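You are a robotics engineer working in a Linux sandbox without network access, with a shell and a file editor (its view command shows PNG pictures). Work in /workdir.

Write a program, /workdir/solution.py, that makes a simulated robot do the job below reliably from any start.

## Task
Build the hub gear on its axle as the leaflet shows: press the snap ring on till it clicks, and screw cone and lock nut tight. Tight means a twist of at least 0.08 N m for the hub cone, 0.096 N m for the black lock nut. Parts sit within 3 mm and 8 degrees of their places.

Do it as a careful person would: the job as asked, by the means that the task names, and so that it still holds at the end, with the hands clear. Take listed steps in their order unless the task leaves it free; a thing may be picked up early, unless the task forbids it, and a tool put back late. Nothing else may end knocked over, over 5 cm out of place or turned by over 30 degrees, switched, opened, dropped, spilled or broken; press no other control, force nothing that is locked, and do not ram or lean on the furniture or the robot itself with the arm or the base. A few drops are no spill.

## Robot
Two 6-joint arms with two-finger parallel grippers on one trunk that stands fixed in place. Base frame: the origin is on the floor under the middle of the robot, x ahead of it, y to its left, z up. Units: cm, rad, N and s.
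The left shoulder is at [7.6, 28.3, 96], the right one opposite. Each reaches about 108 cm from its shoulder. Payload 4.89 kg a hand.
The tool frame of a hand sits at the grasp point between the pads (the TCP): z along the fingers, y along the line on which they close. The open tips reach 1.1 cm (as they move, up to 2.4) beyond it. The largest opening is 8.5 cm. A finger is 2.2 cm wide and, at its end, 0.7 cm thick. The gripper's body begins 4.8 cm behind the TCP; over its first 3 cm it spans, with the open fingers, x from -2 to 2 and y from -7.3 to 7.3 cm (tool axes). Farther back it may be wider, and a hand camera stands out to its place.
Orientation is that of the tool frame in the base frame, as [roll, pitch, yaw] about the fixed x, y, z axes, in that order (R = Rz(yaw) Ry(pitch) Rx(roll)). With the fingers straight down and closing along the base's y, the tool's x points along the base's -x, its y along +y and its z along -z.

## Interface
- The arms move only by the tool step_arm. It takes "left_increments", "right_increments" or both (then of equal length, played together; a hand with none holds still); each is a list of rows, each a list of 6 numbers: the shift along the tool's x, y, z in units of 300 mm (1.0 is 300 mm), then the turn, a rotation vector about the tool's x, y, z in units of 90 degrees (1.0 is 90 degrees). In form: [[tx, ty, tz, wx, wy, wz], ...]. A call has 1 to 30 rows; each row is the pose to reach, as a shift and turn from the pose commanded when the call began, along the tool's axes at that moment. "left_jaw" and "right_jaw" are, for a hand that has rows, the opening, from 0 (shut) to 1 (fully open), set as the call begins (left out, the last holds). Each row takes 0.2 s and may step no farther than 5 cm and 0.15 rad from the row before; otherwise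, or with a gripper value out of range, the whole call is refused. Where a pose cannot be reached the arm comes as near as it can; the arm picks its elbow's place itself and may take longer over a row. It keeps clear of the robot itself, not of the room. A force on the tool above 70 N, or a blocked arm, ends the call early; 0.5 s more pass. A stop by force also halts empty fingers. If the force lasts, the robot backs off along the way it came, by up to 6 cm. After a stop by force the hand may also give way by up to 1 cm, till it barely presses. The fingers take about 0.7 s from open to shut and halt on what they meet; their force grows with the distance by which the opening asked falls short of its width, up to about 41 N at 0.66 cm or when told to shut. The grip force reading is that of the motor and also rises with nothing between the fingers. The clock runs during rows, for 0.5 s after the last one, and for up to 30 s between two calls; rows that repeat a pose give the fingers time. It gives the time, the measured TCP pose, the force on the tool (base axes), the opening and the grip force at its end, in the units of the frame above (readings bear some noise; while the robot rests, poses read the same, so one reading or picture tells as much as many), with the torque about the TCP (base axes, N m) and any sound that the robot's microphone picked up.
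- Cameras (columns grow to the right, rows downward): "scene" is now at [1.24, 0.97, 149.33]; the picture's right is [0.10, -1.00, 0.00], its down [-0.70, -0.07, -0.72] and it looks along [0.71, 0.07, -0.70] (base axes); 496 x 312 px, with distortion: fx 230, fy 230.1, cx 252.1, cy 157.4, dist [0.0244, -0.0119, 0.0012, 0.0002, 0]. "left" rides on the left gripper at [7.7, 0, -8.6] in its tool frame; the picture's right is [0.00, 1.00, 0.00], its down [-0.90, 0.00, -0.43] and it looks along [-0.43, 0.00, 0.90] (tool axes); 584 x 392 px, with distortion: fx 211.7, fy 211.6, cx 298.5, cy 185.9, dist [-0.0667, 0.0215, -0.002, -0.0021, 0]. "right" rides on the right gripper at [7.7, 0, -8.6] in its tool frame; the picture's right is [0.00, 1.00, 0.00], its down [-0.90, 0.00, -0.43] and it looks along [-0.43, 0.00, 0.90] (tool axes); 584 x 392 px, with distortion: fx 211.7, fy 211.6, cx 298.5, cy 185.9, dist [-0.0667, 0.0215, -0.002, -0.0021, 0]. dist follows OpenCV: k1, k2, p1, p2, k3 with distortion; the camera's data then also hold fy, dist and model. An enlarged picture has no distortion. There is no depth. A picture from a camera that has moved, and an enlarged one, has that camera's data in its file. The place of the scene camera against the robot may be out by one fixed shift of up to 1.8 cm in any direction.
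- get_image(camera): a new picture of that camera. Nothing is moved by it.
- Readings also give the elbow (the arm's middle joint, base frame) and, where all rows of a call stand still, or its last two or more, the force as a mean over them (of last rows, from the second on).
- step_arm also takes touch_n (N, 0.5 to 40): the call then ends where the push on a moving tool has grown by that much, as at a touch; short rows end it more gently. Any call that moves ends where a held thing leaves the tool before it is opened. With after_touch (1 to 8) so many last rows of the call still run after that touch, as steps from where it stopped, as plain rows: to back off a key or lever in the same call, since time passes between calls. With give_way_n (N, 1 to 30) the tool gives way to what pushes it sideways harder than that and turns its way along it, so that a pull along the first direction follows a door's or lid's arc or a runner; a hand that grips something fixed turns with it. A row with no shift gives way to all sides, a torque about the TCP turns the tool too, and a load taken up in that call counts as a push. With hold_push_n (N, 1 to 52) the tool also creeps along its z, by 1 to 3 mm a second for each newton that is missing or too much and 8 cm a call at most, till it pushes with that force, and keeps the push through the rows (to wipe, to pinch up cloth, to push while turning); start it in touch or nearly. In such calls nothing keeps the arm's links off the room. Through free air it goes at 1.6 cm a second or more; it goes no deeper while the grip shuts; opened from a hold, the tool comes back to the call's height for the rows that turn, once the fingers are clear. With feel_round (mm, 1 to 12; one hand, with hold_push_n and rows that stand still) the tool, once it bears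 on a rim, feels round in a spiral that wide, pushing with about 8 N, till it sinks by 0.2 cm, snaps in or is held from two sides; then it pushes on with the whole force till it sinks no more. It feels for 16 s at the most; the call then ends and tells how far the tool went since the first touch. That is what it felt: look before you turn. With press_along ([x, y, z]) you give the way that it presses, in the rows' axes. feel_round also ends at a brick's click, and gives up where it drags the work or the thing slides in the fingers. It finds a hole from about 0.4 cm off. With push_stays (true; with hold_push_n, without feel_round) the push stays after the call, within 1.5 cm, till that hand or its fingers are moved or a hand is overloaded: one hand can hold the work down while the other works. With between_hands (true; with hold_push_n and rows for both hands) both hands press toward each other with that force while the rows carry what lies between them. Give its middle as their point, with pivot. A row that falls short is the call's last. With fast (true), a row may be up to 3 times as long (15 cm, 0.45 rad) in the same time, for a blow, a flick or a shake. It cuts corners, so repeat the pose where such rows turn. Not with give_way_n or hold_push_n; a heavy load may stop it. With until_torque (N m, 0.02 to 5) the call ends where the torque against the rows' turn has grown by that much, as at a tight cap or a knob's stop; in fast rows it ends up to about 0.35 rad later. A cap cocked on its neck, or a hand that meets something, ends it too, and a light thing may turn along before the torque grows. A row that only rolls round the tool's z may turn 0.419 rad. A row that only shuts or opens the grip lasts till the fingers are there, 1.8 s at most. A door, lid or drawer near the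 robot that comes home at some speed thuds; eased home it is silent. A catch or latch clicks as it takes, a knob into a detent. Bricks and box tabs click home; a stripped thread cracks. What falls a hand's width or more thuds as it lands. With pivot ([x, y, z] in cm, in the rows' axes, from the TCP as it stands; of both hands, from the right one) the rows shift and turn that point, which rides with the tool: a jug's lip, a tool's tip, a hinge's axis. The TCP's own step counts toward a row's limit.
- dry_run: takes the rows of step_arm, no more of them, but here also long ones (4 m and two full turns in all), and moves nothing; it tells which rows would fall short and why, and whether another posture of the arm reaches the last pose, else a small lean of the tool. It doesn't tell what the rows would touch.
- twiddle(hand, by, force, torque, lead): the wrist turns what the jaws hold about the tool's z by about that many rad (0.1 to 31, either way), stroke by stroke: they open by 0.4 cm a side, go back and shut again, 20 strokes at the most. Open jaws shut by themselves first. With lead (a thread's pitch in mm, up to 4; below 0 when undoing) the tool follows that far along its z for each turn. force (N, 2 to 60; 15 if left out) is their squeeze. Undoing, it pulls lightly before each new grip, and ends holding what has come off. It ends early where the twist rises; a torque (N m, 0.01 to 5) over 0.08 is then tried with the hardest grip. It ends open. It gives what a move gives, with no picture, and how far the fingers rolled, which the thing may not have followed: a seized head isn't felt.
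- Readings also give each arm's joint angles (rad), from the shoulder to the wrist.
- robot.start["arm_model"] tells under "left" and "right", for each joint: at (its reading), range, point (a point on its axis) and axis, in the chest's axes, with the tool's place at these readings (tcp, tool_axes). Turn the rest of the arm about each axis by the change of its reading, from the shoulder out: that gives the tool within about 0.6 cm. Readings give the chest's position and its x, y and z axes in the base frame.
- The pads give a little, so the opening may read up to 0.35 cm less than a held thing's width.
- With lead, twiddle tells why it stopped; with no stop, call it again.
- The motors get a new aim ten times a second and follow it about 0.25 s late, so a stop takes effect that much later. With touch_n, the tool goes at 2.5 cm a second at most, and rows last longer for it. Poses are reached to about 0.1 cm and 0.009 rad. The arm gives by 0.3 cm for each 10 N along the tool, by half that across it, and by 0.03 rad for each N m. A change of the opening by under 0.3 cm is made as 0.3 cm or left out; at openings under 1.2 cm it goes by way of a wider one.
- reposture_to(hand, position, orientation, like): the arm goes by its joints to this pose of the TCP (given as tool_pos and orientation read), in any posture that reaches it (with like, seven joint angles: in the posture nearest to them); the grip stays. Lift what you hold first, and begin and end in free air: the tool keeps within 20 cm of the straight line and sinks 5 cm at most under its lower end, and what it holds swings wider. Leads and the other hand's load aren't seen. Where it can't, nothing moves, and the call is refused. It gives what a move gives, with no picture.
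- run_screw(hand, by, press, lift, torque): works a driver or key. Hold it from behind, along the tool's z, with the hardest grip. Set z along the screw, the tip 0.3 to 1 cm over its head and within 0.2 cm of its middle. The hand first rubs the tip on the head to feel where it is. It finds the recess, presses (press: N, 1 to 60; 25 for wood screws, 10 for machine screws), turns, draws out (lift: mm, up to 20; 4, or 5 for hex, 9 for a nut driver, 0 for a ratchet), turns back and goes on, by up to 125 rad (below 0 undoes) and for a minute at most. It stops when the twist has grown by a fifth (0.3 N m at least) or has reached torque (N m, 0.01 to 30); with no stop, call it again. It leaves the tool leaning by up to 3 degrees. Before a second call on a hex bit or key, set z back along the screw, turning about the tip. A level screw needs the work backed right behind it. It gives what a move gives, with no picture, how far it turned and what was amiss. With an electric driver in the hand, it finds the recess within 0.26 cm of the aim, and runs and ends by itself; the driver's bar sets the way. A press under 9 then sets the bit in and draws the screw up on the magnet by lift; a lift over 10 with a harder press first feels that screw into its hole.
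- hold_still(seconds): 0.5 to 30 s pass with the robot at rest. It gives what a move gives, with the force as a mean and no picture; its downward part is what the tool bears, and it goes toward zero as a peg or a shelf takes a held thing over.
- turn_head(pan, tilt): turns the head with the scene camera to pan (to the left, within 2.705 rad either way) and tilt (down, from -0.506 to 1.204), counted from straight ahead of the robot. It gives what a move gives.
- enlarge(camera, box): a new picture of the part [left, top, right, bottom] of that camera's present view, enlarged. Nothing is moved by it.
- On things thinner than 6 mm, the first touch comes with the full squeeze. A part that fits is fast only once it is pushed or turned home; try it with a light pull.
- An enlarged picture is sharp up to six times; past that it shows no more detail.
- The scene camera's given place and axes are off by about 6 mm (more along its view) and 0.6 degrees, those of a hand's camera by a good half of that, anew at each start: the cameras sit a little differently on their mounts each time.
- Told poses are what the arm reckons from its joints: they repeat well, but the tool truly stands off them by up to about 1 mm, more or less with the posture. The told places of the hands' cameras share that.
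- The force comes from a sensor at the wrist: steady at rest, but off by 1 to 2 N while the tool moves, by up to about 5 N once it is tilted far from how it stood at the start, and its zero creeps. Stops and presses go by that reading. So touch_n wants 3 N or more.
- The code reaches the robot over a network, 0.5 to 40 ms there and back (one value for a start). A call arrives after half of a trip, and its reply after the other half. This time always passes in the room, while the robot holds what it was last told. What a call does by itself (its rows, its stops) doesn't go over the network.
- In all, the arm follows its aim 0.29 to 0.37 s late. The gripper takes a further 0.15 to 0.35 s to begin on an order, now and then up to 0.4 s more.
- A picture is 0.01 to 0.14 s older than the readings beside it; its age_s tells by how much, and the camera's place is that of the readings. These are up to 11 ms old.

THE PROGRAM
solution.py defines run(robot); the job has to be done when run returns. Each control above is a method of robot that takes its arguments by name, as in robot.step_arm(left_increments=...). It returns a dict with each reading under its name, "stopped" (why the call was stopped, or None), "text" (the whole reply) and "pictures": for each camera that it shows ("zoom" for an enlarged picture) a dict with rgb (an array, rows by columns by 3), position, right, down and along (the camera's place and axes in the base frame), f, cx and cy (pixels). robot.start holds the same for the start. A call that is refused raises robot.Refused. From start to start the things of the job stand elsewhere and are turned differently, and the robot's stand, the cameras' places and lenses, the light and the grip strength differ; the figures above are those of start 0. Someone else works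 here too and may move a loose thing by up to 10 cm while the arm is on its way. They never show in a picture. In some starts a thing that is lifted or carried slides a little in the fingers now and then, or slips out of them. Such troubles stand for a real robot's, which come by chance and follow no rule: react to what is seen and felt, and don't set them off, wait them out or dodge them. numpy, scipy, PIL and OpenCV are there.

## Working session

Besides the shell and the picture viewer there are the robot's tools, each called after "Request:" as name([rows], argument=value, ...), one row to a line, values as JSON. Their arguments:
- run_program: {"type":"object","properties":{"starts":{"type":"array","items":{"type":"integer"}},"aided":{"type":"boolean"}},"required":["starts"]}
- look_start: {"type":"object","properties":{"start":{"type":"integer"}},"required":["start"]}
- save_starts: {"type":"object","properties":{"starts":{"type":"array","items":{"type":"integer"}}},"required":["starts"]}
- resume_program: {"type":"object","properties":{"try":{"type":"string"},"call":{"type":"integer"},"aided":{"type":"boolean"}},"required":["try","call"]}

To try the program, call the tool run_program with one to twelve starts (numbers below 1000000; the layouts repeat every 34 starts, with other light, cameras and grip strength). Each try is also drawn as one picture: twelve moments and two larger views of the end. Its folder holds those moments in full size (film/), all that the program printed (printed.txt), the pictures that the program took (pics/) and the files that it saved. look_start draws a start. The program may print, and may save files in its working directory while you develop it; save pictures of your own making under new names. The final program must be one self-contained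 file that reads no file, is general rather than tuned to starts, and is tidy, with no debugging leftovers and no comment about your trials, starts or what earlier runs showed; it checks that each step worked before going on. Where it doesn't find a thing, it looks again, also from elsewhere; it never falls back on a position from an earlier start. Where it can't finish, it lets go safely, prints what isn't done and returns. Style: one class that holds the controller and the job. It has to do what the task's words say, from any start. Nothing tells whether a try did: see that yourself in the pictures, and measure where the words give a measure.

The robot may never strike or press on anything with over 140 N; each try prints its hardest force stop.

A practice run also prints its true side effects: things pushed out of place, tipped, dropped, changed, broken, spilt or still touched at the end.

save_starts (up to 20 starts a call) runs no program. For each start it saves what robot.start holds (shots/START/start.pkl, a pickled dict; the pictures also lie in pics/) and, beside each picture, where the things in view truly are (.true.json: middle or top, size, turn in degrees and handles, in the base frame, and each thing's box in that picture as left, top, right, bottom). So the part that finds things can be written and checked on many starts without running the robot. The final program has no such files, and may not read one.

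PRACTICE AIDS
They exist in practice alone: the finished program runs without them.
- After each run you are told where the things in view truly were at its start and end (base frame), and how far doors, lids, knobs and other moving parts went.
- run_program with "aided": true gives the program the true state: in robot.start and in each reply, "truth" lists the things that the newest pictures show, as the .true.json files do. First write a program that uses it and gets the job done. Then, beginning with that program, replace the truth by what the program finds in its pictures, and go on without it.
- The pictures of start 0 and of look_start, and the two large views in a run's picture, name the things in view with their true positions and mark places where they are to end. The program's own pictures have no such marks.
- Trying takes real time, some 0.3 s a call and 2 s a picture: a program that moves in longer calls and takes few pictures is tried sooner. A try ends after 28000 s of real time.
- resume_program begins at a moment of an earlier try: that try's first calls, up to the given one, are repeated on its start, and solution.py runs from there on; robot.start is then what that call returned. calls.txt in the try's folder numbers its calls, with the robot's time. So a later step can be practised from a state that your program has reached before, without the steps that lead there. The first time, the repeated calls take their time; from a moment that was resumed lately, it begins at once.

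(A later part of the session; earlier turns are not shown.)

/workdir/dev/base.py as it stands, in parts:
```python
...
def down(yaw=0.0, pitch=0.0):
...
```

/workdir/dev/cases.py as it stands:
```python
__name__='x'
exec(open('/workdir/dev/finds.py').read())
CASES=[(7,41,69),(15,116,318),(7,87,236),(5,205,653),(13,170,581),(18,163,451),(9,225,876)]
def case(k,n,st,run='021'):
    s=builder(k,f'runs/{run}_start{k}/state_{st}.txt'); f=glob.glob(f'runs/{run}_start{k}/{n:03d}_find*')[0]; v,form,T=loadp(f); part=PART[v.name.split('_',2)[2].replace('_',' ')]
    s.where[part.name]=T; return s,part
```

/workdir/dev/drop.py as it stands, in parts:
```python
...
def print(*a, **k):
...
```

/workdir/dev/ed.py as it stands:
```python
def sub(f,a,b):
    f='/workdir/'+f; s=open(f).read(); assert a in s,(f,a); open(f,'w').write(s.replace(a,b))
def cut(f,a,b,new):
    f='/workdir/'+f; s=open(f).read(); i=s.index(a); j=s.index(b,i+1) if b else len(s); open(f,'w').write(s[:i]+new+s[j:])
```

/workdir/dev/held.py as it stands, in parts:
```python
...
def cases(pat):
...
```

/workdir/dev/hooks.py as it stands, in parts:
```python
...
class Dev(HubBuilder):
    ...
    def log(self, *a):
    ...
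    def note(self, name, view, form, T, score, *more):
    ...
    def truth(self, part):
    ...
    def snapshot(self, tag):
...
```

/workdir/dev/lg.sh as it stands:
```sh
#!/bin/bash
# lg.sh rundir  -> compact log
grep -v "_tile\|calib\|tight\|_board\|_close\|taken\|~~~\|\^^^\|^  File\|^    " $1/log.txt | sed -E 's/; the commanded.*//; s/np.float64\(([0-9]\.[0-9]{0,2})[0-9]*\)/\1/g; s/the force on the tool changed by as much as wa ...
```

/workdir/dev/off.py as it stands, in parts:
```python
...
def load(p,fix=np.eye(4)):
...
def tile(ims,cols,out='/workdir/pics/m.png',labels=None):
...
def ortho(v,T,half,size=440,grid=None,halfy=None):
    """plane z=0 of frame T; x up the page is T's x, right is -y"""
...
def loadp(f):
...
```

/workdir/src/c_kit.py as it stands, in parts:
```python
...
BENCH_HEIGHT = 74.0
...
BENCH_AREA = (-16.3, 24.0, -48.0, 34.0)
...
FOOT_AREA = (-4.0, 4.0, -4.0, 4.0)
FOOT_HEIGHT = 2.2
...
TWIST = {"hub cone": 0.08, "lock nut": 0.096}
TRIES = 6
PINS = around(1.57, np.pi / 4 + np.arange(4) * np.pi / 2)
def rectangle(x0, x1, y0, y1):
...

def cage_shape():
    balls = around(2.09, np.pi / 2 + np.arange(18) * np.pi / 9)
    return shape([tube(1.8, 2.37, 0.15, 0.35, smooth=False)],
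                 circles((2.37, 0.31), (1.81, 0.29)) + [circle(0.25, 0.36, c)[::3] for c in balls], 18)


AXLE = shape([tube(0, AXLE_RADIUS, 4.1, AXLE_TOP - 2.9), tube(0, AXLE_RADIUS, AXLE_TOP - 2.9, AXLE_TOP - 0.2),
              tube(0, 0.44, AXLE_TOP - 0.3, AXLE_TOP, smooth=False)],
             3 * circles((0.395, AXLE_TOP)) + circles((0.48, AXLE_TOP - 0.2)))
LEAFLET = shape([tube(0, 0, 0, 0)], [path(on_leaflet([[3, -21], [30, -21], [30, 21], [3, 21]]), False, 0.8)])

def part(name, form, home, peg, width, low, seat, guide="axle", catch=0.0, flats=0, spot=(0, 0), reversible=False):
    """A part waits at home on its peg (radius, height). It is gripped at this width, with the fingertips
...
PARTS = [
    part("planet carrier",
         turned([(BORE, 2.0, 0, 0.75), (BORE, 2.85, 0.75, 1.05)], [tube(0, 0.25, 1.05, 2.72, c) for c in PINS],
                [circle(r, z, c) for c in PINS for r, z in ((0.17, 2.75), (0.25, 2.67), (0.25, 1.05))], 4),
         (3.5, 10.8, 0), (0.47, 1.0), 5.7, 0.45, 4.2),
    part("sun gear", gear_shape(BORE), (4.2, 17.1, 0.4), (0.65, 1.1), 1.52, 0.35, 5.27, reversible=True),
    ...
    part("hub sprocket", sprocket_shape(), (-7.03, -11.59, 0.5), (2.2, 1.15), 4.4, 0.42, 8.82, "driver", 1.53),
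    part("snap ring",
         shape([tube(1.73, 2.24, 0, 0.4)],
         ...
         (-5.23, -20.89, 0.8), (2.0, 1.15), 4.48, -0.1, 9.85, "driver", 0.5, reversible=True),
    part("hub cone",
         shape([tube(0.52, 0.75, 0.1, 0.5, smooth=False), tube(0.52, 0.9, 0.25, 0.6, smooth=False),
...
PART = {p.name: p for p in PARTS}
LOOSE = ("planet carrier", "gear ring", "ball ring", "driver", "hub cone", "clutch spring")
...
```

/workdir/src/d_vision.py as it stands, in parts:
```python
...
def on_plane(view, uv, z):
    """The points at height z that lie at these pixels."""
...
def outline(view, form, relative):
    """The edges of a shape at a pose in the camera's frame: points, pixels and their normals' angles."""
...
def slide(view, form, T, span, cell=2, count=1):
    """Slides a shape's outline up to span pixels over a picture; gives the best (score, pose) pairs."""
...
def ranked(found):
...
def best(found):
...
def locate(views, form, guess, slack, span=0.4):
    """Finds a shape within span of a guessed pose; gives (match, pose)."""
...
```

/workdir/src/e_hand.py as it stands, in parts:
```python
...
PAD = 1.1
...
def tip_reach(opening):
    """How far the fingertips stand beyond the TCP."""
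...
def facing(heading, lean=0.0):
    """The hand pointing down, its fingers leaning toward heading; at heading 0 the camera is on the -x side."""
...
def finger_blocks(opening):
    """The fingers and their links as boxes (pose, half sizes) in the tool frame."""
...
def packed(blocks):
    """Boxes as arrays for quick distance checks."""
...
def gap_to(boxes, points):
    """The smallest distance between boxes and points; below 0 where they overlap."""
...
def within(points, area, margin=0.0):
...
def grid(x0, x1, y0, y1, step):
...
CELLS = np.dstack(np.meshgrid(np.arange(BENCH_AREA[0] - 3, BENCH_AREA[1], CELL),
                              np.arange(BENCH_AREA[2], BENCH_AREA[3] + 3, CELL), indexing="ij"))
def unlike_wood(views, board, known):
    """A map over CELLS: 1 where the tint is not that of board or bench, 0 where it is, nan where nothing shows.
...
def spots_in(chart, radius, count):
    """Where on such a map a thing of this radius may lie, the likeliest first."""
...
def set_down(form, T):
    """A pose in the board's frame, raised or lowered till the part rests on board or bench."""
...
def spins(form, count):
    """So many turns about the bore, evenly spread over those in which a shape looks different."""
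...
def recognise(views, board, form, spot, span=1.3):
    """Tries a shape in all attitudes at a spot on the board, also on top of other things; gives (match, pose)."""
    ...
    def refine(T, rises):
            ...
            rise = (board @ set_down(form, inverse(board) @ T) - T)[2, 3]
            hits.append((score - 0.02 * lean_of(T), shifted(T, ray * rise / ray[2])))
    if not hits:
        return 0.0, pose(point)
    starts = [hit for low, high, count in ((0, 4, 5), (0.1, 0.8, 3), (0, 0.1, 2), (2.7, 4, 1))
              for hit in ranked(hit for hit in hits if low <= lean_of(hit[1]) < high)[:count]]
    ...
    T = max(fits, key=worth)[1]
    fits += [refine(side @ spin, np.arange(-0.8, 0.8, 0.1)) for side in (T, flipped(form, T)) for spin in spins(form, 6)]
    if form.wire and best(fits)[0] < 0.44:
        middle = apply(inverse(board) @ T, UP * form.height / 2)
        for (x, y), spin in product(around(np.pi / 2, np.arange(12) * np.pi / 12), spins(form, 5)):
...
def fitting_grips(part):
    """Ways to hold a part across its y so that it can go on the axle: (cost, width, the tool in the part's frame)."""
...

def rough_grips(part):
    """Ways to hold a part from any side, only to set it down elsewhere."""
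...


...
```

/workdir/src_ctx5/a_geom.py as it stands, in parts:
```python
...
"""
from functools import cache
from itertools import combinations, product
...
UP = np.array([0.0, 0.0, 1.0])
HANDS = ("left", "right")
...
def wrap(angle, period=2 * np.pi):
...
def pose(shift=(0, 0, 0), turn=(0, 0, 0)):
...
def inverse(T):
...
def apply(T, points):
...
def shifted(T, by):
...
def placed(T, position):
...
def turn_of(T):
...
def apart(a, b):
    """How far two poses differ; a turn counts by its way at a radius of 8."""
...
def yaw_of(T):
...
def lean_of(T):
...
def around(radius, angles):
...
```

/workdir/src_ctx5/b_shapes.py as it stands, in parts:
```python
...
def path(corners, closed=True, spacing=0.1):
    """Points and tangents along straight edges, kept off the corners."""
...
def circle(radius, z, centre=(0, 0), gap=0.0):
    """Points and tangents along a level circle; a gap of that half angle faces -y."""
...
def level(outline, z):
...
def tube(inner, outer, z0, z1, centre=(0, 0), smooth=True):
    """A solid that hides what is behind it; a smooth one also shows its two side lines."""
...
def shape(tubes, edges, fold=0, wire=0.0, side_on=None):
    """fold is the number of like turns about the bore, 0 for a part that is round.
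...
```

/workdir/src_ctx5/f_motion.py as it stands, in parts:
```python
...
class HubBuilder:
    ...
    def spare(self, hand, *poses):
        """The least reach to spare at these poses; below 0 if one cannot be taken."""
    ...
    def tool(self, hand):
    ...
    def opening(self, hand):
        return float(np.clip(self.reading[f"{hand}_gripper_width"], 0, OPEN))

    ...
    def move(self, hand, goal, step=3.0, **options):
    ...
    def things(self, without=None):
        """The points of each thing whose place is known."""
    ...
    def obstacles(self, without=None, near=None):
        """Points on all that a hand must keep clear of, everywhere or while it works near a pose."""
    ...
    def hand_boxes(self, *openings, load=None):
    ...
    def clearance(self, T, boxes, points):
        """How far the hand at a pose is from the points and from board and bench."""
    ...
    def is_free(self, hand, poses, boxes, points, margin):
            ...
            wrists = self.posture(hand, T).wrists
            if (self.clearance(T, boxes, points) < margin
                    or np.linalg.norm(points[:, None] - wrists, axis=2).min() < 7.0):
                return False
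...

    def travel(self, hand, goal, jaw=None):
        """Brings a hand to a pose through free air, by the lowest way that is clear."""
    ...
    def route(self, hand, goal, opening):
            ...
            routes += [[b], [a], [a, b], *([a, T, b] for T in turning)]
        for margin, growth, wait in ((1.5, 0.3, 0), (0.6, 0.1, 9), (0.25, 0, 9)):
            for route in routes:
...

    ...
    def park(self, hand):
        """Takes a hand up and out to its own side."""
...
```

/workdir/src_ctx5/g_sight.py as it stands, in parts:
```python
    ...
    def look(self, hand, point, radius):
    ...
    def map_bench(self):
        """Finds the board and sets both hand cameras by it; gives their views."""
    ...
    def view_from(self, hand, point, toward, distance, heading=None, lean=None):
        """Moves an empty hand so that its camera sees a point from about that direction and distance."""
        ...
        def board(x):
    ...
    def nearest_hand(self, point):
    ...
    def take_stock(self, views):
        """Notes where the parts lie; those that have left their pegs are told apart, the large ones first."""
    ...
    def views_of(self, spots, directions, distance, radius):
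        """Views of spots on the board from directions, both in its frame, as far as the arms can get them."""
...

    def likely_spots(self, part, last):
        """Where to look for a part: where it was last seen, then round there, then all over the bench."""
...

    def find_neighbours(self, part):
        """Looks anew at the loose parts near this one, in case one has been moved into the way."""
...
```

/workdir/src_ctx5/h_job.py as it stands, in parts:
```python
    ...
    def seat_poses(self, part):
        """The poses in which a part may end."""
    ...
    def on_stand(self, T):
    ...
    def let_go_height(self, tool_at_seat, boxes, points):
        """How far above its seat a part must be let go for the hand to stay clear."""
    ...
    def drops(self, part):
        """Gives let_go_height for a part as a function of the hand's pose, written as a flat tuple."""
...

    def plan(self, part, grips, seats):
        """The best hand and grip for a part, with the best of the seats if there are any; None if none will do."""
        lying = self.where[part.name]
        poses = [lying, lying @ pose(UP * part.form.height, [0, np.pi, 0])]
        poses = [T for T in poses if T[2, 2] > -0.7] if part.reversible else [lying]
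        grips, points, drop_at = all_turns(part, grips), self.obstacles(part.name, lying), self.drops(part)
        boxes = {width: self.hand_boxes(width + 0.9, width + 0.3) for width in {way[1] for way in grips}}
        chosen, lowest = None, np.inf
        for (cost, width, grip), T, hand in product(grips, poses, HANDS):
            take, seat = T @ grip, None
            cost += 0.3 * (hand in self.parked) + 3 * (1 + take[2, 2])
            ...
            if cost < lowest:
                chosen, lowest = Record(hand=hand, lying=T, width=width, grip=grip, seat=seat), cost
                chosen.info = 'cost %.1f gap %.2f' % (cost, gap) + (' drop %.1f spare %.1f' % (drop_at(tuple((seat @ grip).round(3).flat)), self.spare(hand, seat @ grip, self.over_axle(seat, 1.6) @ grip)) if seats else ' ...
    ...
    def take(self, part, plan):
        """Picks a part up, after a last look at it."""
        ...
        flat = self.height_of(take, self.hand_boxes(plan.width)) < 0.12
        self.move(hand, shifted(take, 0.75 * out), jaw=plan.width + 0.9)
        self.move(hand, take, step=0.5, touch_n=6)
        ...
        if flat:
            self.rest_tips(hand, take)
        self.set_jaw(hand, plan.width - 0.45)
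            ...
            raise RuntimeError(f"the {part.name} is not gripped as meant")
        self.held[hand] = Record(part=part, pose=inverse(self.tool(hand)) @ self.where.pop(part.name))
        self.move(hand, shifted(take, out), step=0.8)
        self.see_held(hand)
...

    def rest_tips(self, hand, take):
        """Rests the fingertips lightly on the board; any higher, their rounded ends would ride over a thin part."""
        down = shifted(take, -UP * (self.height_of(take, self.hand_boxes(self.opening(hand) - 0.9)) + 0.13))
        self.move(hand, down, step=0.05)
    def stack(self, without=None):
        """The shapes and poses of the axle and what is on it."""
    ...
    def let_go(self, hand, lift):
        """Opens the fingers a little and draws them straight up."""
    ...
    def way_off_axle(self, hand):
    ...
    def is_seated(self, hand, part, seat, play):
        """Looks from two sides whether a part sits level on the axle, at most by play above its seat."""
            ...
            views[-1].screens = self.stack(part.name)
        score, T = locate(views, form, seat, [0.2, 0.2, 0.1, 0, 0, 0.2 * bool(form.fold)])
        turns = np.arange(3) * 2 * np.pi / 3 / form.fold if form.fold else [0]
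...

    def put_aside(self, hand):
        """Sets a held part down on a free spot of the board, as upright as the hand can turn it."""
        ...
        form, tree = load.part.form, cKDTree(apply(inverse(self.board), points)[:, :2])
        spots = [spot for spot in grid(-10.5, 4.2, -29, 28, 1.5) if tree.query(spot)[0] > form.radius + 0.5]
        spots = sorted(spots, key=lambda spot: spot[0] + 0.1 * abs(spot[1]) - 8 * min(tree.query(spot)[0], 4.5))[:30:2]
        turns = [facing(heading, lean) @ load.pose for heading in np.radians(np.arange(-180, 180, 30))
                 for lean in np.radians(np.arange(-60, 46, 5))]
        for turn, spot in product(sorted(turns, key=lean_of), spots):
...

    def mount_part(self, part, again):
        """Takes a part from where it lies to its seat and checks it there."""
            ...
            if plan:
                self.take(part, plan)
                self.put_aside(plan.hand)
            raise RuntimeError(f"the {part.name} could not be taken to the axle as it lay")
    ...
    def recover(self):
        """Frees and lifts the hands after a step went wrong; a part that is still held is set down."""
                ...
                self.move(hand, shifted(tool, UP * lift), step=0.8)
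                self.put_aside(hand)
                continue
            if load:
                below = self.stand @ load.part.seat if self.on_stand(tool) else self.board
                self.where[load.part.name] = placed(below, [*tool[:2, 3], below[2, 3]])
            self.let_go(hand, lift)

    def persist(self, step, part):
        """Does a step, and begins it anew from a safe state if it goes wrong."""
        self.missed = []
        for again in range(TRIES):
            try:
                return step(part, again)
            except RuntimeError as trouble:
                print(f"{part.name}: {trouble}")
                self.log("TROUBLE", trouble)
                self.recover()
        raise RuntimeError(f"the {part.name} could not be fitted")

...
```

```bash
cd /workdir && dev/lg.sh runs/021_start18 | sed -n '/STATE hub sprocket/,/END/p' | uniq -f2 | grep -v "cand\|down\|pinch" | cut -c1-150 | head -42; grep -h ASIDE runs/0{18,19,21}_start*/log.txt | awk '{print $(NF-1), $NF}' | tr '\n' ';'
```

```text
451 STATE hub sprocket
451 PLAN hub sprocket right lean 0 cost 0.5 gap 0.16 drop 0.0 spare 7.5
453 150_pre_hub_sprocket 0.87 [0.02 0.00 0. ]
457 grip 4.41 49.9 [-1. -0.3 2.1]
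459 151_held_hub_sprocket 0.83 [-0.06 0.00 -0.00] [0.02 -0.04 0.14] TRUE [-7.12 -11.56] z [3.9 4.8] yaw -0 tilt 0
460 DROP hub sprocket [-1.65 -2.13 14.49]
463 fell TRUE [-4.15 -6.96] z [-0.6 2.9] yaw 98 tilt 161
463 TROUBLE it slipped out of the fingers
471 152_find_hub_sprocket 0.16 [1.95 4.43 4.18] 92.19
492 155_find_hub_sprocket 0.46 [-4.11 -7.11 1.75] 155.00
492 PLAN hub sprocket right lean 150 cost 4.9 gap 0.66
495 158_pre_hub_sprocket 0.53 [-0.05 0.11 0. ]
499 grip 6.89 49.4 [-0.5 0.1 -0.1]
501 159_held_hub_sprocket 0.74 [0.26 -0.01 -0.36] [-0.48 -2.29 0.46] TRUE [-4.35 -6.98] z [2.8 6.3] yaw 98 tilt 161
501 ASIDE [-9.03 0.23] 92.31 120.0
515 160_find_hub_sprocket 0.05 [-7.11 0.29 2.10] 0.0
534 163_find_hub_sprocket 0.55 [-6.63 0.59 1.73] 155.31
534 PLAN hub sprocket left lean 150 cost 5.8 gap 0.31
536 166_pre_hub_sprocket 0.67 [0.01 0.04 0. ]
540 grip 6.8 49.1 [0. 0.1 0.2]
542 167_held_hub_sprocket 0.79 [0.02 0.01 -0.25] [-1.13 -3.11 1.19] TRUE [-6.64 1.14] z [2.7 6.4] yaw 10 tilt 159
542 ASIDE [-9.03 0.23] 93.22 120.0
554 168_find_hub_sprocket 0.19 [-7.31 0.54 1.85] 147.61
575 171_find_hub_sprocket 0.53 [-6.88 0.43 1.72] 156.63
575 PLAN hub sprocket left lean 150 cost 5.5 gap 0.16
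577 174_pre_hub_sprocket 0.59 [0.06 0.08 0. ]
581 grip 6.8 49.7 [-0.9 0.7 1.1]
583 175_held_hub_sprocket 0.74 [0.20 0.00 -0.35] [-3.58 -0.78 -1.83] TRUE [-6.92 0.91] z [2.7 6.6] yaw -13 tilt 160
583 ASIDE [-9.03 0.23] 90.70 120.0
595 176_find_hub_sprocket 0.02 [-7.34 0.23 0.01] 0.0
616 179_find_hub_sprocket 0.54 [-6.62 0.45 1.72] 155.48
616 PLAN hub sprocket left lean 165 cost 5.8 gap 0.36
618 182_pre_hub_sprocket 0.51 [-0.37 0.05 0. ]
622 grip 6.89 49.9 [-1.6 -2.6 -0.8]
624 183_held_hub_sprocket 0.65 [0.38 -0.03 -0.26] [0.06 6.08 0.36] TRUE [-6.34 0.16] z [2.6 6.8] yaw -29 tilt 159
624 ASIDE [-9.03 0.23] 99.10 120.0
637 184_find_hub_sprocket 0.51 [-6.96 0.23 1.76] 162.02
637 PLAN hub sprocket left lean 165 cost 5.6 gap 0.25
639 187_pre_hub_sprocket 0.63 [-0.12 -0.03 0. ]
643 grip 6.85 48.7 [-1. -2.6 -0.3]
645 188_held_hub_sprocket 0.66 [0.21 -0.13 -0.24] [-1.51 -2.20 -1.38] TRUE [-6.8 -0.28] z [2.8 6.6] yaw 160 tilt 159
645 ASIDE [-9.03 0.23] 107.24 120.0
2.18 180.0;0.28 180.0;0.952 180.0;1.225 180.0;2.315 155.0;4.526 175.0;0.905 180.0;0.687 180.0;0.573 180.0;0.145 180.0;0.346 180.0;0.306 180.0;0.497 180.0;0.909 180.0;0.22 180.0;0.243 180.0;0.766 180.0;0.581 180.0;0.53 180.0;0.234 180.0;75.259 135.0;0.608 180.0;0.866 180.0;0.247 180.0;0.62 180.0;0.048 180.0;0.405 175.0;2.524 175.0;0.295 180.0;1.838 165.0;1.838 165.0;0.305 180.0;0.877 180.0;7.241 140.0;92.319 120.0;93.221 120.0;90.703 120.0;99.109 120.0;107.247 120.0;0.909 180.0;2.319 140.0;55.104 145.0;0.256 180.0;0.808 165.0;0.716 180.0;0.167 180.0;0.087 180.0;0.26 180.0;0.08 180.0;0.02 180.0;0.275 180.0;0.444 175.0;
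```

```bash
cd /workdir && for k in 5 4; do dev/lg.sh runs/021_start$k | sed -n '/STATE snap ring/,/STATE hub cone/p' | uniq -f2 | grep -v "cand\|down\|pinch\|grip " | cut -c1-150 | tail -13; done; grep -h "after_snap" runs/0{18,19,21}_start*/log.txt | sed -E 's/.*\] \[(.*)\].*/\1/' | awk '{printf "%.1f ", $3}' | tr ' ' '\n' | uniq | tr '\n' ' '; python3 dev/show.py 4 0.55 $(ls runs/021_start5/*after_snap*) $(ls runs/021_start4/*after_snap*) $(ls runs/021_start4/*after_hub_cone* | head -2) $(ls runs/021_start4/*guide_axle* | tail -2)
```

```text
629 PLAN snap ring left lean 0 cost 1.3 gap 0.09 drop 0.0 spare 12.1
631 188_pre_snap_ring 0.91 [-0.01 0.01 0. ]
637 189_held_snap_ring 0.94 [-0.01 -0.07 -0.01] [0.00 -0.18 0.00] 
639 190_held_snap_ring 0.90 [0.00 0.01 -0.02] [0.03 -0.00 -0.02] 
640 191_guide_driver 0.80 [0.01 -0.02 -0.00] 0.0
642 sunk 0.10 0.04 [0.5] [0.00 -0.01] [-0.5 0.1 3.1] 
648 level/other 0.82 0.82 [0.05 -0.03 0.03 ] 0.29
648 192_after_snap_ring 0.82 [0.06 -0.03 0.03] [0. 0. 0.01] 
651 >> step_arm ["stopped in row 6 (left hand): touch
651 touch [0.00 0.03 0.06] [0. -0.4 1.4] thudthud
652 >> step_arm ['heard: snap']
652 press 36 [0.02 0.02 -0.02] [-5.2 1.8 32.4] 3.48 thudthudsnap
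653 STATE hub cone
528 PLAN snap ring left lean 0 cost 0.4 gap 0.38 drop 0.0 spare 18.7
530 169_pre_snap_ring 0.89 [0.03 0.00 0. ]
536 170_held_snap_ring 0.91 [-0.01 0.00 -0.01] [0.23 -0.00 -0.13 ] 
539 171_held_snap_ring 0.94 [0.01 0.00 0.03] [0.15 -0.08 -0.11] 
540 172_guide_driver 0.82 [0.02 -0.02 0.00] 0.0
542 sunk 0.07 0.04 [0.5] [-0.00 0.03] [0.3 0.5 1.4] 
548 level/other 0.87 0.86 [-0.01 0.04 0.02] 0.58
548 173_after_snap_ring 0.87 [-0.02 0.04 0.03] [0. 0. -0.07] 
551 >> step_arm ["stopped in row 6 (left hand): touch
551 touch [0.02 0.00 0.03] [-0.6 -0.1 1.2] thudthudthud
552 >> step_arm ['heard: snap']
552 press 36 [0.08 -0.00 -0.11] [-5.8 2.5 34.2] 3.48 thudthudthudsnap
553 STATE hub cone
-0.0 0.0 -0.0 -0.1 -0.0 0.0 -0.1 0.0 
```

View /workdir/pics/m.png

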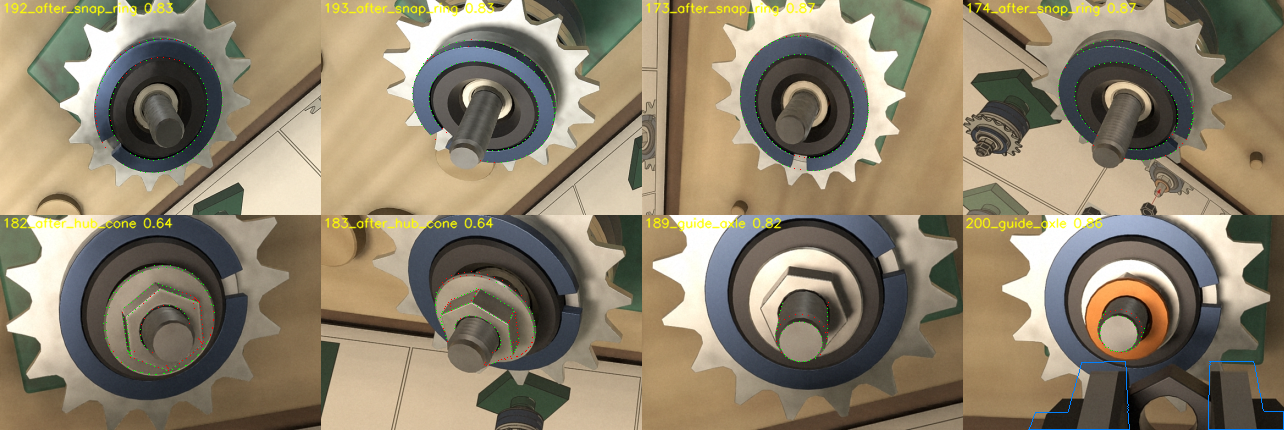

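```bash
cd /workdir && cat > dev/t.py <<'E'
exec(open('/workdir/dev/off.py').read())
ims=[]
for f in [glob.glob(f'runs/{r}/*pre_snap*')[0] for r in ('018_start0','018_start8','021_start4')]:
    v,form,T=loadp(f); ims.append(ortho(v,T@pose([0,-2,.4]),.7,400,.1))
tile(ims,3)
E
python3 dev/t.py
```

```text
(no output)
```

View /workdir/pics/m.png

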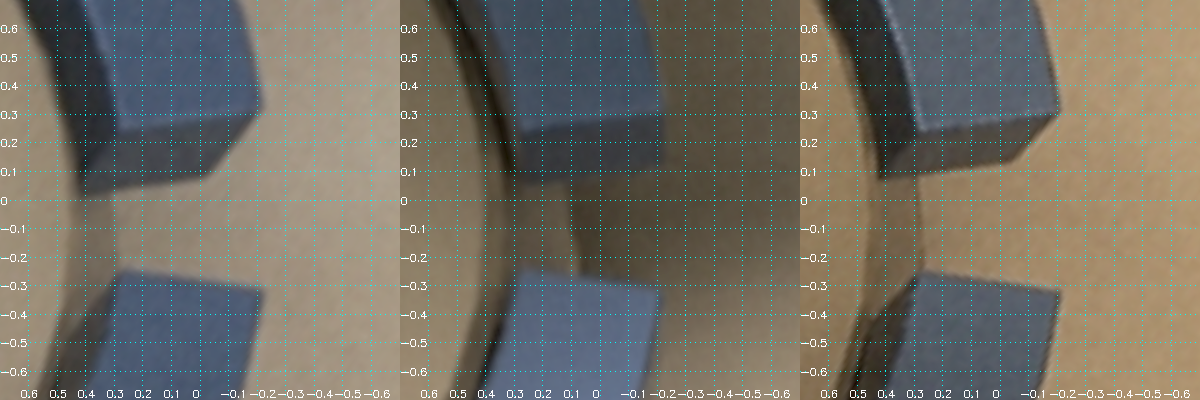

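```bash
cd /workdir && cat > dev/t.py <<'E'
import re,glob,collections,numpy as np
D=collections.defaultdict(list)
for f in glob.glob('runs/0[12][189]_start*/log.txt'):
    for l in open(f):
        m=re.search(r'_after_([a-z_]+?)(_\d)? ([\d.]+) \[(.*?)\] \[(.*?)\]',l)
        if m: D[m[1]].append((float(m[3]),abs(float(m[5].split()[2])),float(m[4].split()[2])))
for k,v in D.items():
    v=np.array(v[::2]); print(k,len(v),'score',np.sort(v[:,0])[[0,1,2,len(v)//2]].round(2),'yaw',np.sort(v[:,1])[[len(v)//2,-3,-2,-1]].round(1),'z',v[:,2].min().round(2),v[:,2].max().round(2))
E
python3 dev/t.py
```

```text
planet_carrier 22 score [0.06 0.54 0.55 0.57] yaw [1.2 2.6 2.7 3. ] z 0.0 0.11
sun_gear 24 score [0.06 0.06 0.1  0.7 ] yaw [ 1.4 11.5 14.1 15.8] z -0.01 0.12
planet_gear 86 score [0.47 0.51 0.52 0.78] yaw [0.3 1.9 2.  5.6] z -0.03 0.14
carrier_plate 22 score [0.42 0.5  0.52 0.68] yaw [0.3 0.8 0.9 1.1] z -0.05 0.66
gear_ring 20 score [0.16 0.59 0.75 0.81] yaw [0. 0. 0. 0.] z -0.02 0.09
clutch 20 score [0.12 0.55 0.56 0.59] yaw [0.2 0.5 0.8 1.5] z -0.01 0.09
clutch_spring 20 score [0.18 0.2  0.38 0.54] yaw [  0.5   1.3   1.4 120.1] z -0.06 0.05
spring_collar 18 score [0.24 0.54 0.55 0.67] yaw [0. 0. 0. 0.] z -0.04 0.06
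ball_ring 18 score [0.22 0.56 0.62 0.66] yaw [0. 0. 0. 0.] z -0.04 0.08
ball_cage 17 score [0.19 0.46 0.48 0.6 ] yaw [0.7 1.9 2.  2.1] z -0.03 0.06
driver 18 score [0.28 0.29 0.31 0.8 ] yaw [0. 0. 0. 0.] z -0.06 0.12
hub_sprocket 14 score [0.77 0.8  0.8  0.81] yaw [0.1 0.3 0.3 0.4] z -0.01 0.11
snap_ring 14 score [0.83 0.87 0.87 0.91] yaw [0.  0.1 0.1 0.1] z 0.03 0.09
hub_cone 26 score [0.57 0.61 0.64 0.72] yaw [10.3 19.4 19.5 20.2] z -0.03 0.67
lock_washer 13 score [0.53 0.66 0.67 0.76] yaw [0. 0. 0. 0.] z -0.03 0.02
lock_nut 26 score [0.54 0.62 0.63 0.75] yaw [15.  20.1 20.9 21.3] z -0.03 0.69
```

```bash
cd /workdir && cat > dev/t.py <<'E'
exec(open('/workdir/dev/ed.py').read())
# snap ring ends
sub('src/c_kit.py','''def cage_shape():''','''def snap_ring_shape():
    ends = [path(level(np.outer([1.74, 2.24], end), 0.4), False, 0.04) for end in around(1, np.radians([-98, -82]))]
    return shape([tube(1.73, 2.24, 0, 0.4)],
                 ends + [circle(r, z, gap=0.16) for r, z in ((2.24, 0.4), (1.73, 0.4), (2.24, 0.0))], 1)


def cage_shape():''')
cut('src/c_kit.py','    part("snap ring",','    part("hub cone"','''    part("snap ring", snap_ring_shape(), (-5.23, -20.89, 0.8), (2.0, 1.15), 4.48, -0.1, 9.85, "driver", 0.5,
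         reversible=True),
''')
sub('src/c_kit.py','TRIES = 6','TRIES = 10')
sub('src/c_kit.py','''LEAFLET = shape(''','''STAND = shape([*AXLE.tubes, tube(0, 1.5, FOOT_HEIGHT, 4.2, smooth=False)],
              [AXLE.edges, path(level(rectangle(*FOOT_AREA), FOOT_HEIGHT), spacing=0.3)])
LEAFLET = shape(''')
sub('src/e_hand.py','''    fits += [refine(side @ spin, np.arange(-0.8, 0.8, 0.1)) for side in (T, flipped(form, T)) for spin in spins(form, 6)]
''','''    fits += [refine(side @ spin, np.arange(-0.8, 0.8, 0.1))
             for side in (T, flipped(form, T)) for spin in spins(form, 6 if form.fold > 1 or form.wire else 30)]
''')
cut('src/g_sight.py','    def likely_spots(','    def find_neighbours(','''    def spot_of(self, part, T):
        """Where on the board the middle of a part at a pose is."""
        return apply(inverse(self.board) @ T, UP * part.form.height / 2)[:2]

    def is_another(self, part, T):
        """Whether a pose found for a part is that of another part of about its size."""
        others = [(PART[name].form, known) for name, known in self.where.items() if name != part.name]
        return any(abs(form.radius - part.form.radius) < 0.15
                   and np.linalg.norm(apply(known, UP * form.height / 2) - apply(T, UP * part.form.height / 2)) < 0.6
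                   for form, known in others)

    def identify(self, part, views, spot):
        """How well a part shows at a spot, and its pose; other parts and wooden pegs do not count."""
        for view in views:
            view.screens = [(PART[name].form, T) for name, T in self.where.items()
                            if np.linalg.norm(self.spot_of(PART[name], T) - spot) < 6]
        score, T = recognise(views, self.board, part.form, spot)
        covered = np.linalg.norm(CELLS - self.spot_of(part, T), axis=2) < part.form.radius
        wooden = score < 0.45 and (unlike_wood(views, self.board, [])[covered] < 0.3).sum() > 0.75 * covered.sum()
        return 0.0 if wooden or self.is_another(part, T) else score, T

    def likely_spots(self, part, area):
        """Looks over an area of the bench; gives the spots where a part may lie, by its tint or by its outline."""
        spots = sorted(grid(*np.clip(area, [-12, -12, -36, -36], [11, 11, 30, 30]), 14), key=lambda spot: spot[1])
        views = self.views_of(spots, [UP], 27, 9)
        found = spots_in(unlike_wood(views, self.board, self.things()), part.form.radius, 6)
        hits = [hit for view, spin in product(views, spins(part.form, 3)) for hit in slide(
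            view, part.form, placed(spin, on_plane(view, view.size / 2, self.board[2, 3] + 0.8)), 280, count=4)]
        for _, T in ranked(hits):
            spot = self.spot_of(part, T)
            if len(found) < 12 and not self.is_another(part, T) and all(np.linalg.norm(spot - old) > 1 for old in found):
                found.append(spot)
        found = ranked(self.identify(part, views, spot) for spot in found)[:3]
        self.log("candidates", [(round(score, 2), self.spot_of(part, T).round(1).tolist()) for score, T in found])
        return [self.spot_of(part, T) for score, T in found if score > 0.18]

    def find(self, part):
        """Looks closely at a part where it was; if it is not there, along its way and then all over the bench."""
        last = self.where.pop(part.name, self.way[0] if self.way else self.board @ part.home)
        x, y = np.transpose([self.spot_of(part, T) for T in (last, *self.way)])
        score, T = 0.0, None
        for area in (None, (x.min() - 5, x.max() + 5, y.min() - 4, y.max() + 4), BENCH_AREA):
            for spot in self.likely_spots(part, area) if area else [self.spot_of(part, last)]:
                if score < 0.45 - 2 * part.form.wire:
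                    views = self.views_of([spot], [[0.2, 0, 1], [-0.35, 0.5, 1], [-0.35, -0.5, 1]], 17,
                                          part.form.radius + 1.4)
                    found = self.identify(part, views, spot)
                    for view in views: self.note("find " + part.name, view, part.form, found[1], found[0], (inverse(self.board) @ found[1])[:3, 3], np.degrees(lean_of(found[1])))
                    score, T = best([(score, T), found])
            if score > (0.35 if area else 0.45) - 2 * part.form.wire:
                self.where[part.name] = T
                return
        raise RuntimeError(f"the {part.name} is not to be found")

    def find_stand(self):
        """Looks whether the stand has slid, and if so moves along all that is known to be on it."""
        point, views = apply(self.stand, UP * 6), []
        hand = self.nearest_hand(point)
        for side in (-0.3, 0.3):
            self.view_from(hand, point, self.board[:3, :3] @ [-0.2, side, 1], 25)
            views.append(self.look(hand, point, 7))
            views[-1].screens = self.stack("axle")
        score, T = best(locate(views, STAND, self.stand @ pose(turn=UP * yaw), [2, 2, 0, 0, 0, 0.2], 4.0)
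                        for yaw in np.linspace(-0.3, 0.3, 9))
        for view in views: self.note("stand", view, STAND, T, score, (T - self.stand)[:3, 3], np.degrees(yaw_of(inverse(self.stand) @ T)))
        if score > 0.35 and apart(T, self.stand) > 0.35:
            carried = [name for name, known in self.where.items() if self.on_stand(known)]
            self.where.update({name: T @ inverse(self.stand) @ self.where[name] for name in carried})
            self.stand = T

''')
sub('src/f_motion.py','''        self.missed = []
''','''        self.missed = []
        self.way = []
''')
sub('src/f_motion.py','''        for margin, growth, wait in''','''        routes = [route for route in routes if not route or self.spare(hand, *route) > 0]
        for margin, growth, wait in''')
sub('src/f_motion.py','''            if (self.clearance(T, boxes, points) < margin
''','''            low = apply(inverse(self.board), wrists[wrists[:, 2] < BENCH_HEIGHT + 7.5])
            if (self.clearance(T, boxes, points) < margin or (low[:, 0] > BENCH_AREA[0] - 7).any()
''')
# grips
cut('src/e_hand.py','def rough_grips(part):',None,'''def grips_across(part, width, frame):
    """Ways to hold a part from any side at a width that lies along the y of a frame."""
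    fingers = packed(finger_blocks(width + 0.2))
    for lean, offset, depth in product(np.radians(np.arange(-180, 180, 15)), (0, 0.75, -0.75), (0.45, 0.2)):
        grip = frame @ facing(0, lean) @ pose([-offset, 0, depth - tip_reach(width)])
        if gap_to(fingers, apply(inverse(grip), part.form.hull)) > 0.02:
            yield 5 * abs(lean + 0.2) + abs(offset) - 3 * depth, width, grip


def rough_grips(part):
    """Ways to hold a part only to set it down elsewhere: from outside, by two pins, by its wall or by its faces."""
    form, grips = part.form, []
    inner, outer, z0, z1 = max(form.tubes, key=lambda ring: (ring[1], ring[3]))[:4]
    holds = [(0, part.width, pose(UP * (max(part.low, 0) + part.shoulder) / 2), part.flats),
             (1.5, 2 * outer, pose(UP * (z0 + z1) / 2), 0)]
    if part.name == "planet carrier":
        holds.append((3, 2 * np.hypot(*PINS[0]) + 0.5, pose(UP * (form.height - 0.8), UP * np.pi / 4), 4))
    if inner > 1.6:
        inside = np.sqrt(inner ** 2 - PAD ** 2)
        holds.append((8, outer - inside, pose([0, (outer + inside) / 2, (z0 + z1) / 2]), 0))
    if form.wire:
        holds.append((8, form.height, pose(UP * form.height / 2, [np.pi / 2, 0, 0]), 0))
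    for extra, width, frame, count in holds:
        grips += all_turns([(cost + extra, *way) for cost, *way in grips_across(part, width, frame)], count)
    return grips


def all_turns(grips, count):
    """These grips in so many turns about the bore; all round for a count of 0."""
    turns = [pose(turn=UP * angle) for angle in np.linspace(0, 2 * np.pi, count or 24, endpoint=False)]
    return [(cost, width, turn @ grip) for cost, width, grip in grips for turn in turns]
''')
sub('src/h_job.py','''    def plan(self, part, grips, seats):
        """The best hand and grip for a part, with the best of the seats if there are any; None if none will do."""
        lying = self.where[part.name]
        poses = [lying, lying @ pose(UP * part.form.height, [0, np.pi, 0])]
        poses = [T for T in poses if T[2, 2] > -0.7] if part.reversible else [lying]
        grips, points, drop_at = all_turns(part, grips), self.obstacles(part.name, lying), self.drops(part)
        boxes = {width: self.hand_boxes(width + 0.9, width + 0.3) for width in {way[1] for way in grips}}
        chosen, lowest = None, np.inf
        for (cost, width, grip), T, hand in product(grips, poses, HANDS):
''','''    def plan(self, part, grips, seats, play=0.9):
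        """The best hand and grip for a part, with the best of the seats if there are any; None if none will do.

        The fingers come down opened by play more than the grip's width."""
        lying = self.where[part.name]
        poses = [T for T in (lying, flipped(part.form, lying)) if T[2, 2] > -0.7] if part.reversible else [lying]
        points, drop_at = self.obstacles(part.name, lying), self.drops(part)
        boxes = {width: self.hand_boxes(width + play, width + 0.3) for width in {way[1] for way in grips}}
        chosen, lowest = None, np.inf
        for (cost, width, grip), T, hand in product(sorted(grips, key=lambda way: way[0]), poses, HANDS):
''')
sub('src/h_job.py','width=width, grip=grip, seat=seat), cost','width=width, play=play, grip=grip, seat=seat), cost')
sub('src/h_job.py','jaw=plan.width + 0.9)','jaw=plan.width + plan.play)')
sub('src/h_job.py','self.rest_tips(hand, take)','self.rest_tips(hand, take, plan.width)')
sub('src/h_job.py','def rest_tips(self, hand, take):','def rest_tips(self, hand, take, width):')
sub('src/h_job.py','self.hand_boxes(self.opening(hand) - 0.9))','self.hand_boxes(width))')
sub('src/h_job.py','''        self.held[hand] = Record(part=part, pose=inverse(self.tool(hand)) @ self.where.pop(part.name))
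''','''        self.held[hand], self.way = Record(part=part, pose=inverse(self.tool(hand)) @ self.where.pop(part.name)), [T]
''')
cut('src/h_job.py','        score, T = locate(views, form, seat, [0.2','    def put_aside(','''        keyed, enough = form.fold in (1, 4) and not form.wire, 0.39 - 1.5 * form.wire
        score, T = best(locate(views, form, seat @ spin, [0.2, 0.2, 0.1, 0, 0, 0.2 * bool(form.fold)])
                        for spin in spins(form, 48 // form.fold if keyed else 1))
        fits = [locate(views, form, shifted(seat, UP * z) @ spin, [0.3, 0.3, 0.4, 0.15, 0.15, 0.2],
                       0.4 if score > enough else 3.0) for z, spin in product((0, 0.3, 0.6, 1.0, 1.6), spins(form, 3))]
        amiss = best([(score + 0.1 + form.wire, None), *(found for found in fits if not self.is_another(part, found[1]))])
        if amiss[1] is not None:
            score, T = amiss
        for view in views: self.note("after " + part.name, view, form, T, score, (T - seat)[:3, 3], np.degrees(turn_of(inverse(seat) @ T)), self.truth(part))
        if score < enough:
            del self.where[part.name]
            return False
        self.where[part.name], miss = T, (T - seat)[:3, 3]
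        askew = keyed and abs(wrap(yaw_of(inverse(seat) @ T), 2 * np.pi / form.fold)) > 0.11
        return np.hypot(*miss[:2]) < 0.3 and -0.4 < miss[2] < play and lean_of(T) < 0.12 and not askew

''')
sub('src/h_job.py','''        spots = [spot for spot in grid(-10.5, 4.2, -29, 28, 1.5) if tree.query(spot)[0] > form.radius + 0.5]
        spots = sorted(spots, key=lambda spot: spot[0] + 0.1 * abs(spot[1]) - 8 * min(tree.query(spot)[0], 4.5))[:30:2]
''','''        spots = grid(-10.5, 4.2, -29, 28, 1.0)
        room = np.minimum(tree.query(spots)[0], 4.5)
        order = np.argsort(spots[:, 0] + 0.1 * np.abs(spots[:, 1]) - 8 * room)
        spots = spots[order][room[order] > min(form.radius + 0.5, room.max() - 0.7)][:60:4]
''')
sub('src/h_job.py','np.radians(np.arange(-60, 46, 5))]','np.radians(np.arange(-85, 61, 5))]')
cut('src/h_job.py','    def mount_part(','        self.take(part, plan)\n        seat =','''    def drag(self, part):
        """Draws a part that cannot be gripped to a freer spot, with the shut fingertips pressed on it."""
        T = self.where[part.name]
        hull, middle = apply(T, part.form.hull), apply(T, UP * part.form.height / 2)
        points, boxes = self.obstacles(part.name, T), self.hand_boxes(0)
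        tree, choices = cKDTree(points[points[:, 2] > hull[:, 2].min() + 0.3]), []
        for hand, heading, lean in product(HANDS, np.radians(np.arange(-180, 180, 30)), np.radians(range(-60, 31, 15))):
            over = pose(middle) @ facing(heading, lean) @ pose([-PAD * np.sign(lean) * 0.8, 0, -tip_reach(0)])
            if self.spare(hand, over, shifted(over, UP * 5)) < 0.5:
                continue
            touch = shifted(over, UP * self.let_go_height(over, boxes, hull))
            for shift in level(around(3.0, np.arange(12) * np.pi / 6), 0):
                room = [tree.query(hull + share * shift)[0].min() for share in (0, 0.25, 0.5, 1)]
                poses = [shifted(touch, by) for by in (UP * 3, 0 * UP, shift / 2, shift, shift + UP * 3)]
                if (min(room) > min(room[0] - 0.1, 0.5) and self.spare(hand, *poses) > 0.3
                        and within(self.spot_of(part, shifted(T, shift)), BENCH_AREA, -part.form.radius)
                        and self.is_free(hand, poses, boxes, points, 0.15)):
                    gain = min(room[-1], 3) - 0.3 * shift @ self.board[:3, 0] - 2 * abs(lean)
                    choices.append((gain, (hand, touch, shift)))
        if not choices:
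            raise RuntimeError(f"the {part.name} lies out of reach")
        hand, touch, shift = best(choices)[1]
        self.log("DRAG", hand, np.degrees(lean_of(touch)), shift @ self.board[:3, :3])
        self.travel(hand, shifted(touch, UP * 3), jaw=0.01)
        self.move(hand, shifted(touch, -UP * 0.6), step=0.3, touch_n=4)
        self.move(hand, shifted(self.tool(hand), shift - UP * 0.2), step=0.4, touch_n=20)
        self.move(hand, shifted(self.aim[hand], UP * 3.5), step=0.8)
        self.where[part.name], self.way = shifted(T, shift), [T]

    def move_aside(self, part):
        """Brings a part that lies awkwardly to where it can be gripped better."""
        grips = rough_grips(part)
        plan = self.plan(part, grips, []) or self.plan(part, grips, [], play=0.45)
        if not plan:
            return self.drag(part)
        self.take(part, plan)
        self.put_aside(plan.hand)

    def mount_part(self, part, again):
        """Takes a part from where it lies to its seat and checks it there."""
        play = 0.9 if part.name in TWIST else 0.28
        if again > 1:
            self.find_stand()
        last = self.where.get(part.name, self.stand @ part.seat)
        if again and self.on_stand(last):
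            seat = min(self.seat_poses(part), key=lambda T: apart(T, last))
            if self.is_seated(self.nearest_hand(seat[:3, 3]), part, seat, play):
                return
        if (again or part.name in LOOSE) and not self.on_stand(self.where.get(part.name, self.stand)):
            self.find(part)
        if len(self.missed) > 1:
            self.find_neighbours(part)
        plan = self.plan(part, all_turns(fitting_grips(part), part.flats), self.seat_poses(part))
        if not plan:
            self.move_aside(part)
            raise RuntimeError(f"the {part.name} could not be taken to the axle as it lay")
''')
cut('src/h_job.py','            if load:\n                below','            self.let_go(hand, lift)\n','''            if load:
                self.way.append(tool)
                if np.hypot(*(tool - self.stand)[:2, 3]) > 5:
                    self.where[load.part.name] = self.way[0]
''')
sub('src/h_job.py','''        self.missed = []
        for again in range(TRIES):
            try:
                return step(part, again)
            except RuntimeError as trouble:
                print(f"{part.name}: {trouble}")
                self.log("TROUBLE", trouble)
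                self.recover()
''','''        self.missed, self.way = [], []
        for again in range(TRIES):
            try:
                if again:
                    self.recover()
                return step(part, again)
            except (RuntimeError, ValueError) as trouble:
                print(f"{part.name}: {trouble}")
                self.log("TROUBLE", trouble, "" if isinstance(trouble, RuntimeError) else traceback.format_exc())
''')
E
python3 dev/t.py; sed -n '/def build/,$p' src/h_job.py
```

```text
    def build(self):
        try:
            self.take_stock(self.map_bench())
            for part in PARTS:
                self.snapshot(part.name)
                self.persist(self.mount_part, part)
                if part.name == "snap ring":
                    self.persist(self.press_snap_ring, part)
                if part.name in TWIST:
                    self.persist(self.screw, part)
                self.built.append(part.name)
            print("The hub is built.")
        except RuntimeError as trouble:
            print(f"Stopped: {trouble}. Not done: {', '.join(p.name for p in PARTS if p.name not in self.built)}.")
        for hand in HANDS:
            if self.holds(hand):
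                self.move(hand, placed(self.aim[hand], [*self.aim[hand][:2, 3], BENCH_HEIGHT]), step=0.5, touch_n=6)
                self.let_go(hand, self.way_off_axle(hand))
            self.park(hand)
```

```bash
cd /workdir && cat > dev/t.py <<'E'
exec(open('/workdir/dev/ed.py').read())
cut('src/h_job.py','    def put_aside(','    def drag(','''    def free_spots(self, radius):
        """Spots on the board with room for a part of this radius, or with the most room that there is."""
        spots = grid(-10.5, 4.2, -29, 28, 1.0)
        room = np.minimum(cKDTree(apply(inverse(self.board), self.obstacles())[:, :2]).query(spots)[0], 4.5)
        order = np.argsort(spots[:, 0] + 0.1 * np.abs(spots[:, 1]) - 8 * room)
        return spots[order][room[order] > min(radius + 0.5, room.max() - 0.7)][:60:4]

    def put_aside(self, hand, on_peg):
        """Sets a held part down as upright as the hand can turn it: a thin one on its peg if allowed, else on the board."""
        load, points, boxes = self.held[hand], self.obstacles(), self.hand_boxes(self.opening(hand) + 0.5)
        form, spots = load.part.form, self.free_spots(load.part.form.radius)
        turns = [facing(heading, lean) @ load.pose for heading in np.radians(np.arange(-180, 180, 30))
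                 for lean in np.radians(np.arange(-85, 61, 5))]
        places = [placed(turn, load.part.home[:3, 3]) for turn in turns
                  if on_peg and load.part.low < 0 and lean_of(turn) < 0.08]
        places += [set_down(form, placed(turn, [*spot, 0])) for turn, spot in product(sorted(turns, key=lean_of), spots)]
        for place in places:
            goal = self.board @ place @ inverse(load.pose)
            above = shifted(goal, UP * 3.5)
            if self.spare(hand, goal, above) > 0.5 and self.is_free(hand, [shifted(goal, UP * 0.7), above], boxes, points, 0.1):
                self.log('ASIDE', place[:3, 3], np.degrees(lean_of(place)), np.degrees(lean_of(goal)))
                self.travel(hand, above)
                self.move(hand, shifted(goal, UP * (self.let_go_height(goal, boxes, points) + 0.03)), step=0.5, touch_n=6)
                self.where[load.part.name] = self.board @ place
                self.way = [self.board @ place]
                return self.let_go(hand, 4.0)
        raise RuntimeError(f"there is no room to set the {load.part.name} down")

''')
sub('src/h_job.py','''        self.put_aside(plan.hand)

''','''        self.put_aside(plan.hand, on_peg=np.linalg.norm((plan.lying - self.board @ part.home)[:3, 3]) > 0.3)

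''')
sub('src/h_job.py','self.put_aside(hand)\n','self.put_aside(hand, on_peg=True)\n')
cut('src/h_job.py','    def build(self):',None,'''    def withdraw(self):
        """Takes both hands clear; what one still holds is first lowered till it touches down."""
        for hand in HANDS:
            with suppress(RuntimeError):
                if self.holds(hand):
                    self.move(hand, placed(self.aim[hand], [*self.aim[hand][:2, 3], BENCH_HEIGHT]), step=0.5, touch_n=6)
                    self.let_go(hand, self.way_off_axle(hand))
                self.park(hand)

    def build(self):
        try:
            self.take_stock(self.map_bench())
            for part in PARTS:
                self.snapshot(part.name)
                self.persist(self.mount_part, part)
                if part.name == "snap ring":
                    self.persist(self.press_snap_ring, part)
                if part.name in TWIST:
                    self.persist(self.screw, part)
                self.built.append(part.name)
            print("The hub is built.")
        except (RuntimeError, ValueError) as trouble:
            print(f"Stopped: {trouble}. Not done: {', '.join(p.name for p in PARTS if p.name not in self.built)}.")
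            with suppress(RuntimeError, ValueError):
                if any(self.held.values()):
                    self.recover()
        self.withdraw()
''')
sub('src/a_geom.py','from functools','from contextlib import suppress\nfrom functools')
E
python3 dev/t.py
cat > dev/t.py <<'E'
exec(open('/workdir/dev/cases.py').read())
for c in CASES[:-1]:
    s,part=case(*c); print(c,part.name); t0=time.time(); g=rough_grips(part)
    s.travel=s.move=lambda *a,**k:None; s.let_go=lambda *a:None
    p=s.plan(part,g,[]) or s.plan(part,g,[],.45); print(' ',len(g),p and (round(p.width,2),p.play),'%.1fs'%(time.time()-t0))
    W=s.where[part.name]; t0=time.time()
    try: s.drag(part)
    except RuntimeError as e: print(e)
    print('  %.1fs'%(time.time()-t0)); t0=time.time()
    if p:
        s.where.pop(part.name); s.held[p.hand]=Record(part=part,pose=inverse(p.grip)); s.reading[p.hand+'_gripper_width']=p.width; s.put_aside(p.hand,True); print('  %.1fs'%(time.time()-t0))
E
python3 dev/t.py
```

```text
(7, 41, 69) planet carrier
PLAN planet carrier left lean 45 cost 6.6 gap 0.21
  7072 (np.float64(3.64), 0.9) 1.0s
DRAG left 150.0 [-2.875  0.857  0.   ]
  0.4s
ASIDE [-8.54   0.483  0.   ] 0.0 135.00000000000003
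  0.2s
(15, 116, 318) clutch spring
PLAN clutch spring left lean 30 cost 8.4 gap -0.03
  10368 (np.float64(1.42), 0.45) 3.6s
DRAG left 120.00000000000001 [1.456 2.623 0.   ]
  0.6s
ASIDE [-9.52   4.414  0.   ] 0.0 150.0
  0.3s
(7, 87, 236) clutch spring
PLAN clutch spring right lean 90 cost 7.6 gap 0.15
  10368 (np.float64(1.4), 0.9) 0.8s
the clutch spring lies out of reach
  0.9s
ASIDE [-7.56   4.414  0.71 ] 90.0 109.99999999999999
  0.2s
(5, 205, 653) hub cone
  3564 None 1.3s
DRAG right 165.00000000000003 [ 2.419 -1.774  0.   ]
  1.4s
(13, 170, 581) hub cone
  3564 None 1.6s
the hub cone lies out of reach
  0.1s
(18, 163, 451) hub sprocket
PLAN hub sprocket left lean 150 cost 13.7 gap 0.31
  5208 (np.float64(6.9), 0.9) 1.2s
DRAG left 180.0 [-2.986 -0.288  0.   ]
  6.3s
ASIDE [-8.54   2.448  3.242] 70.00000000000003 100.0
  0.1s
```

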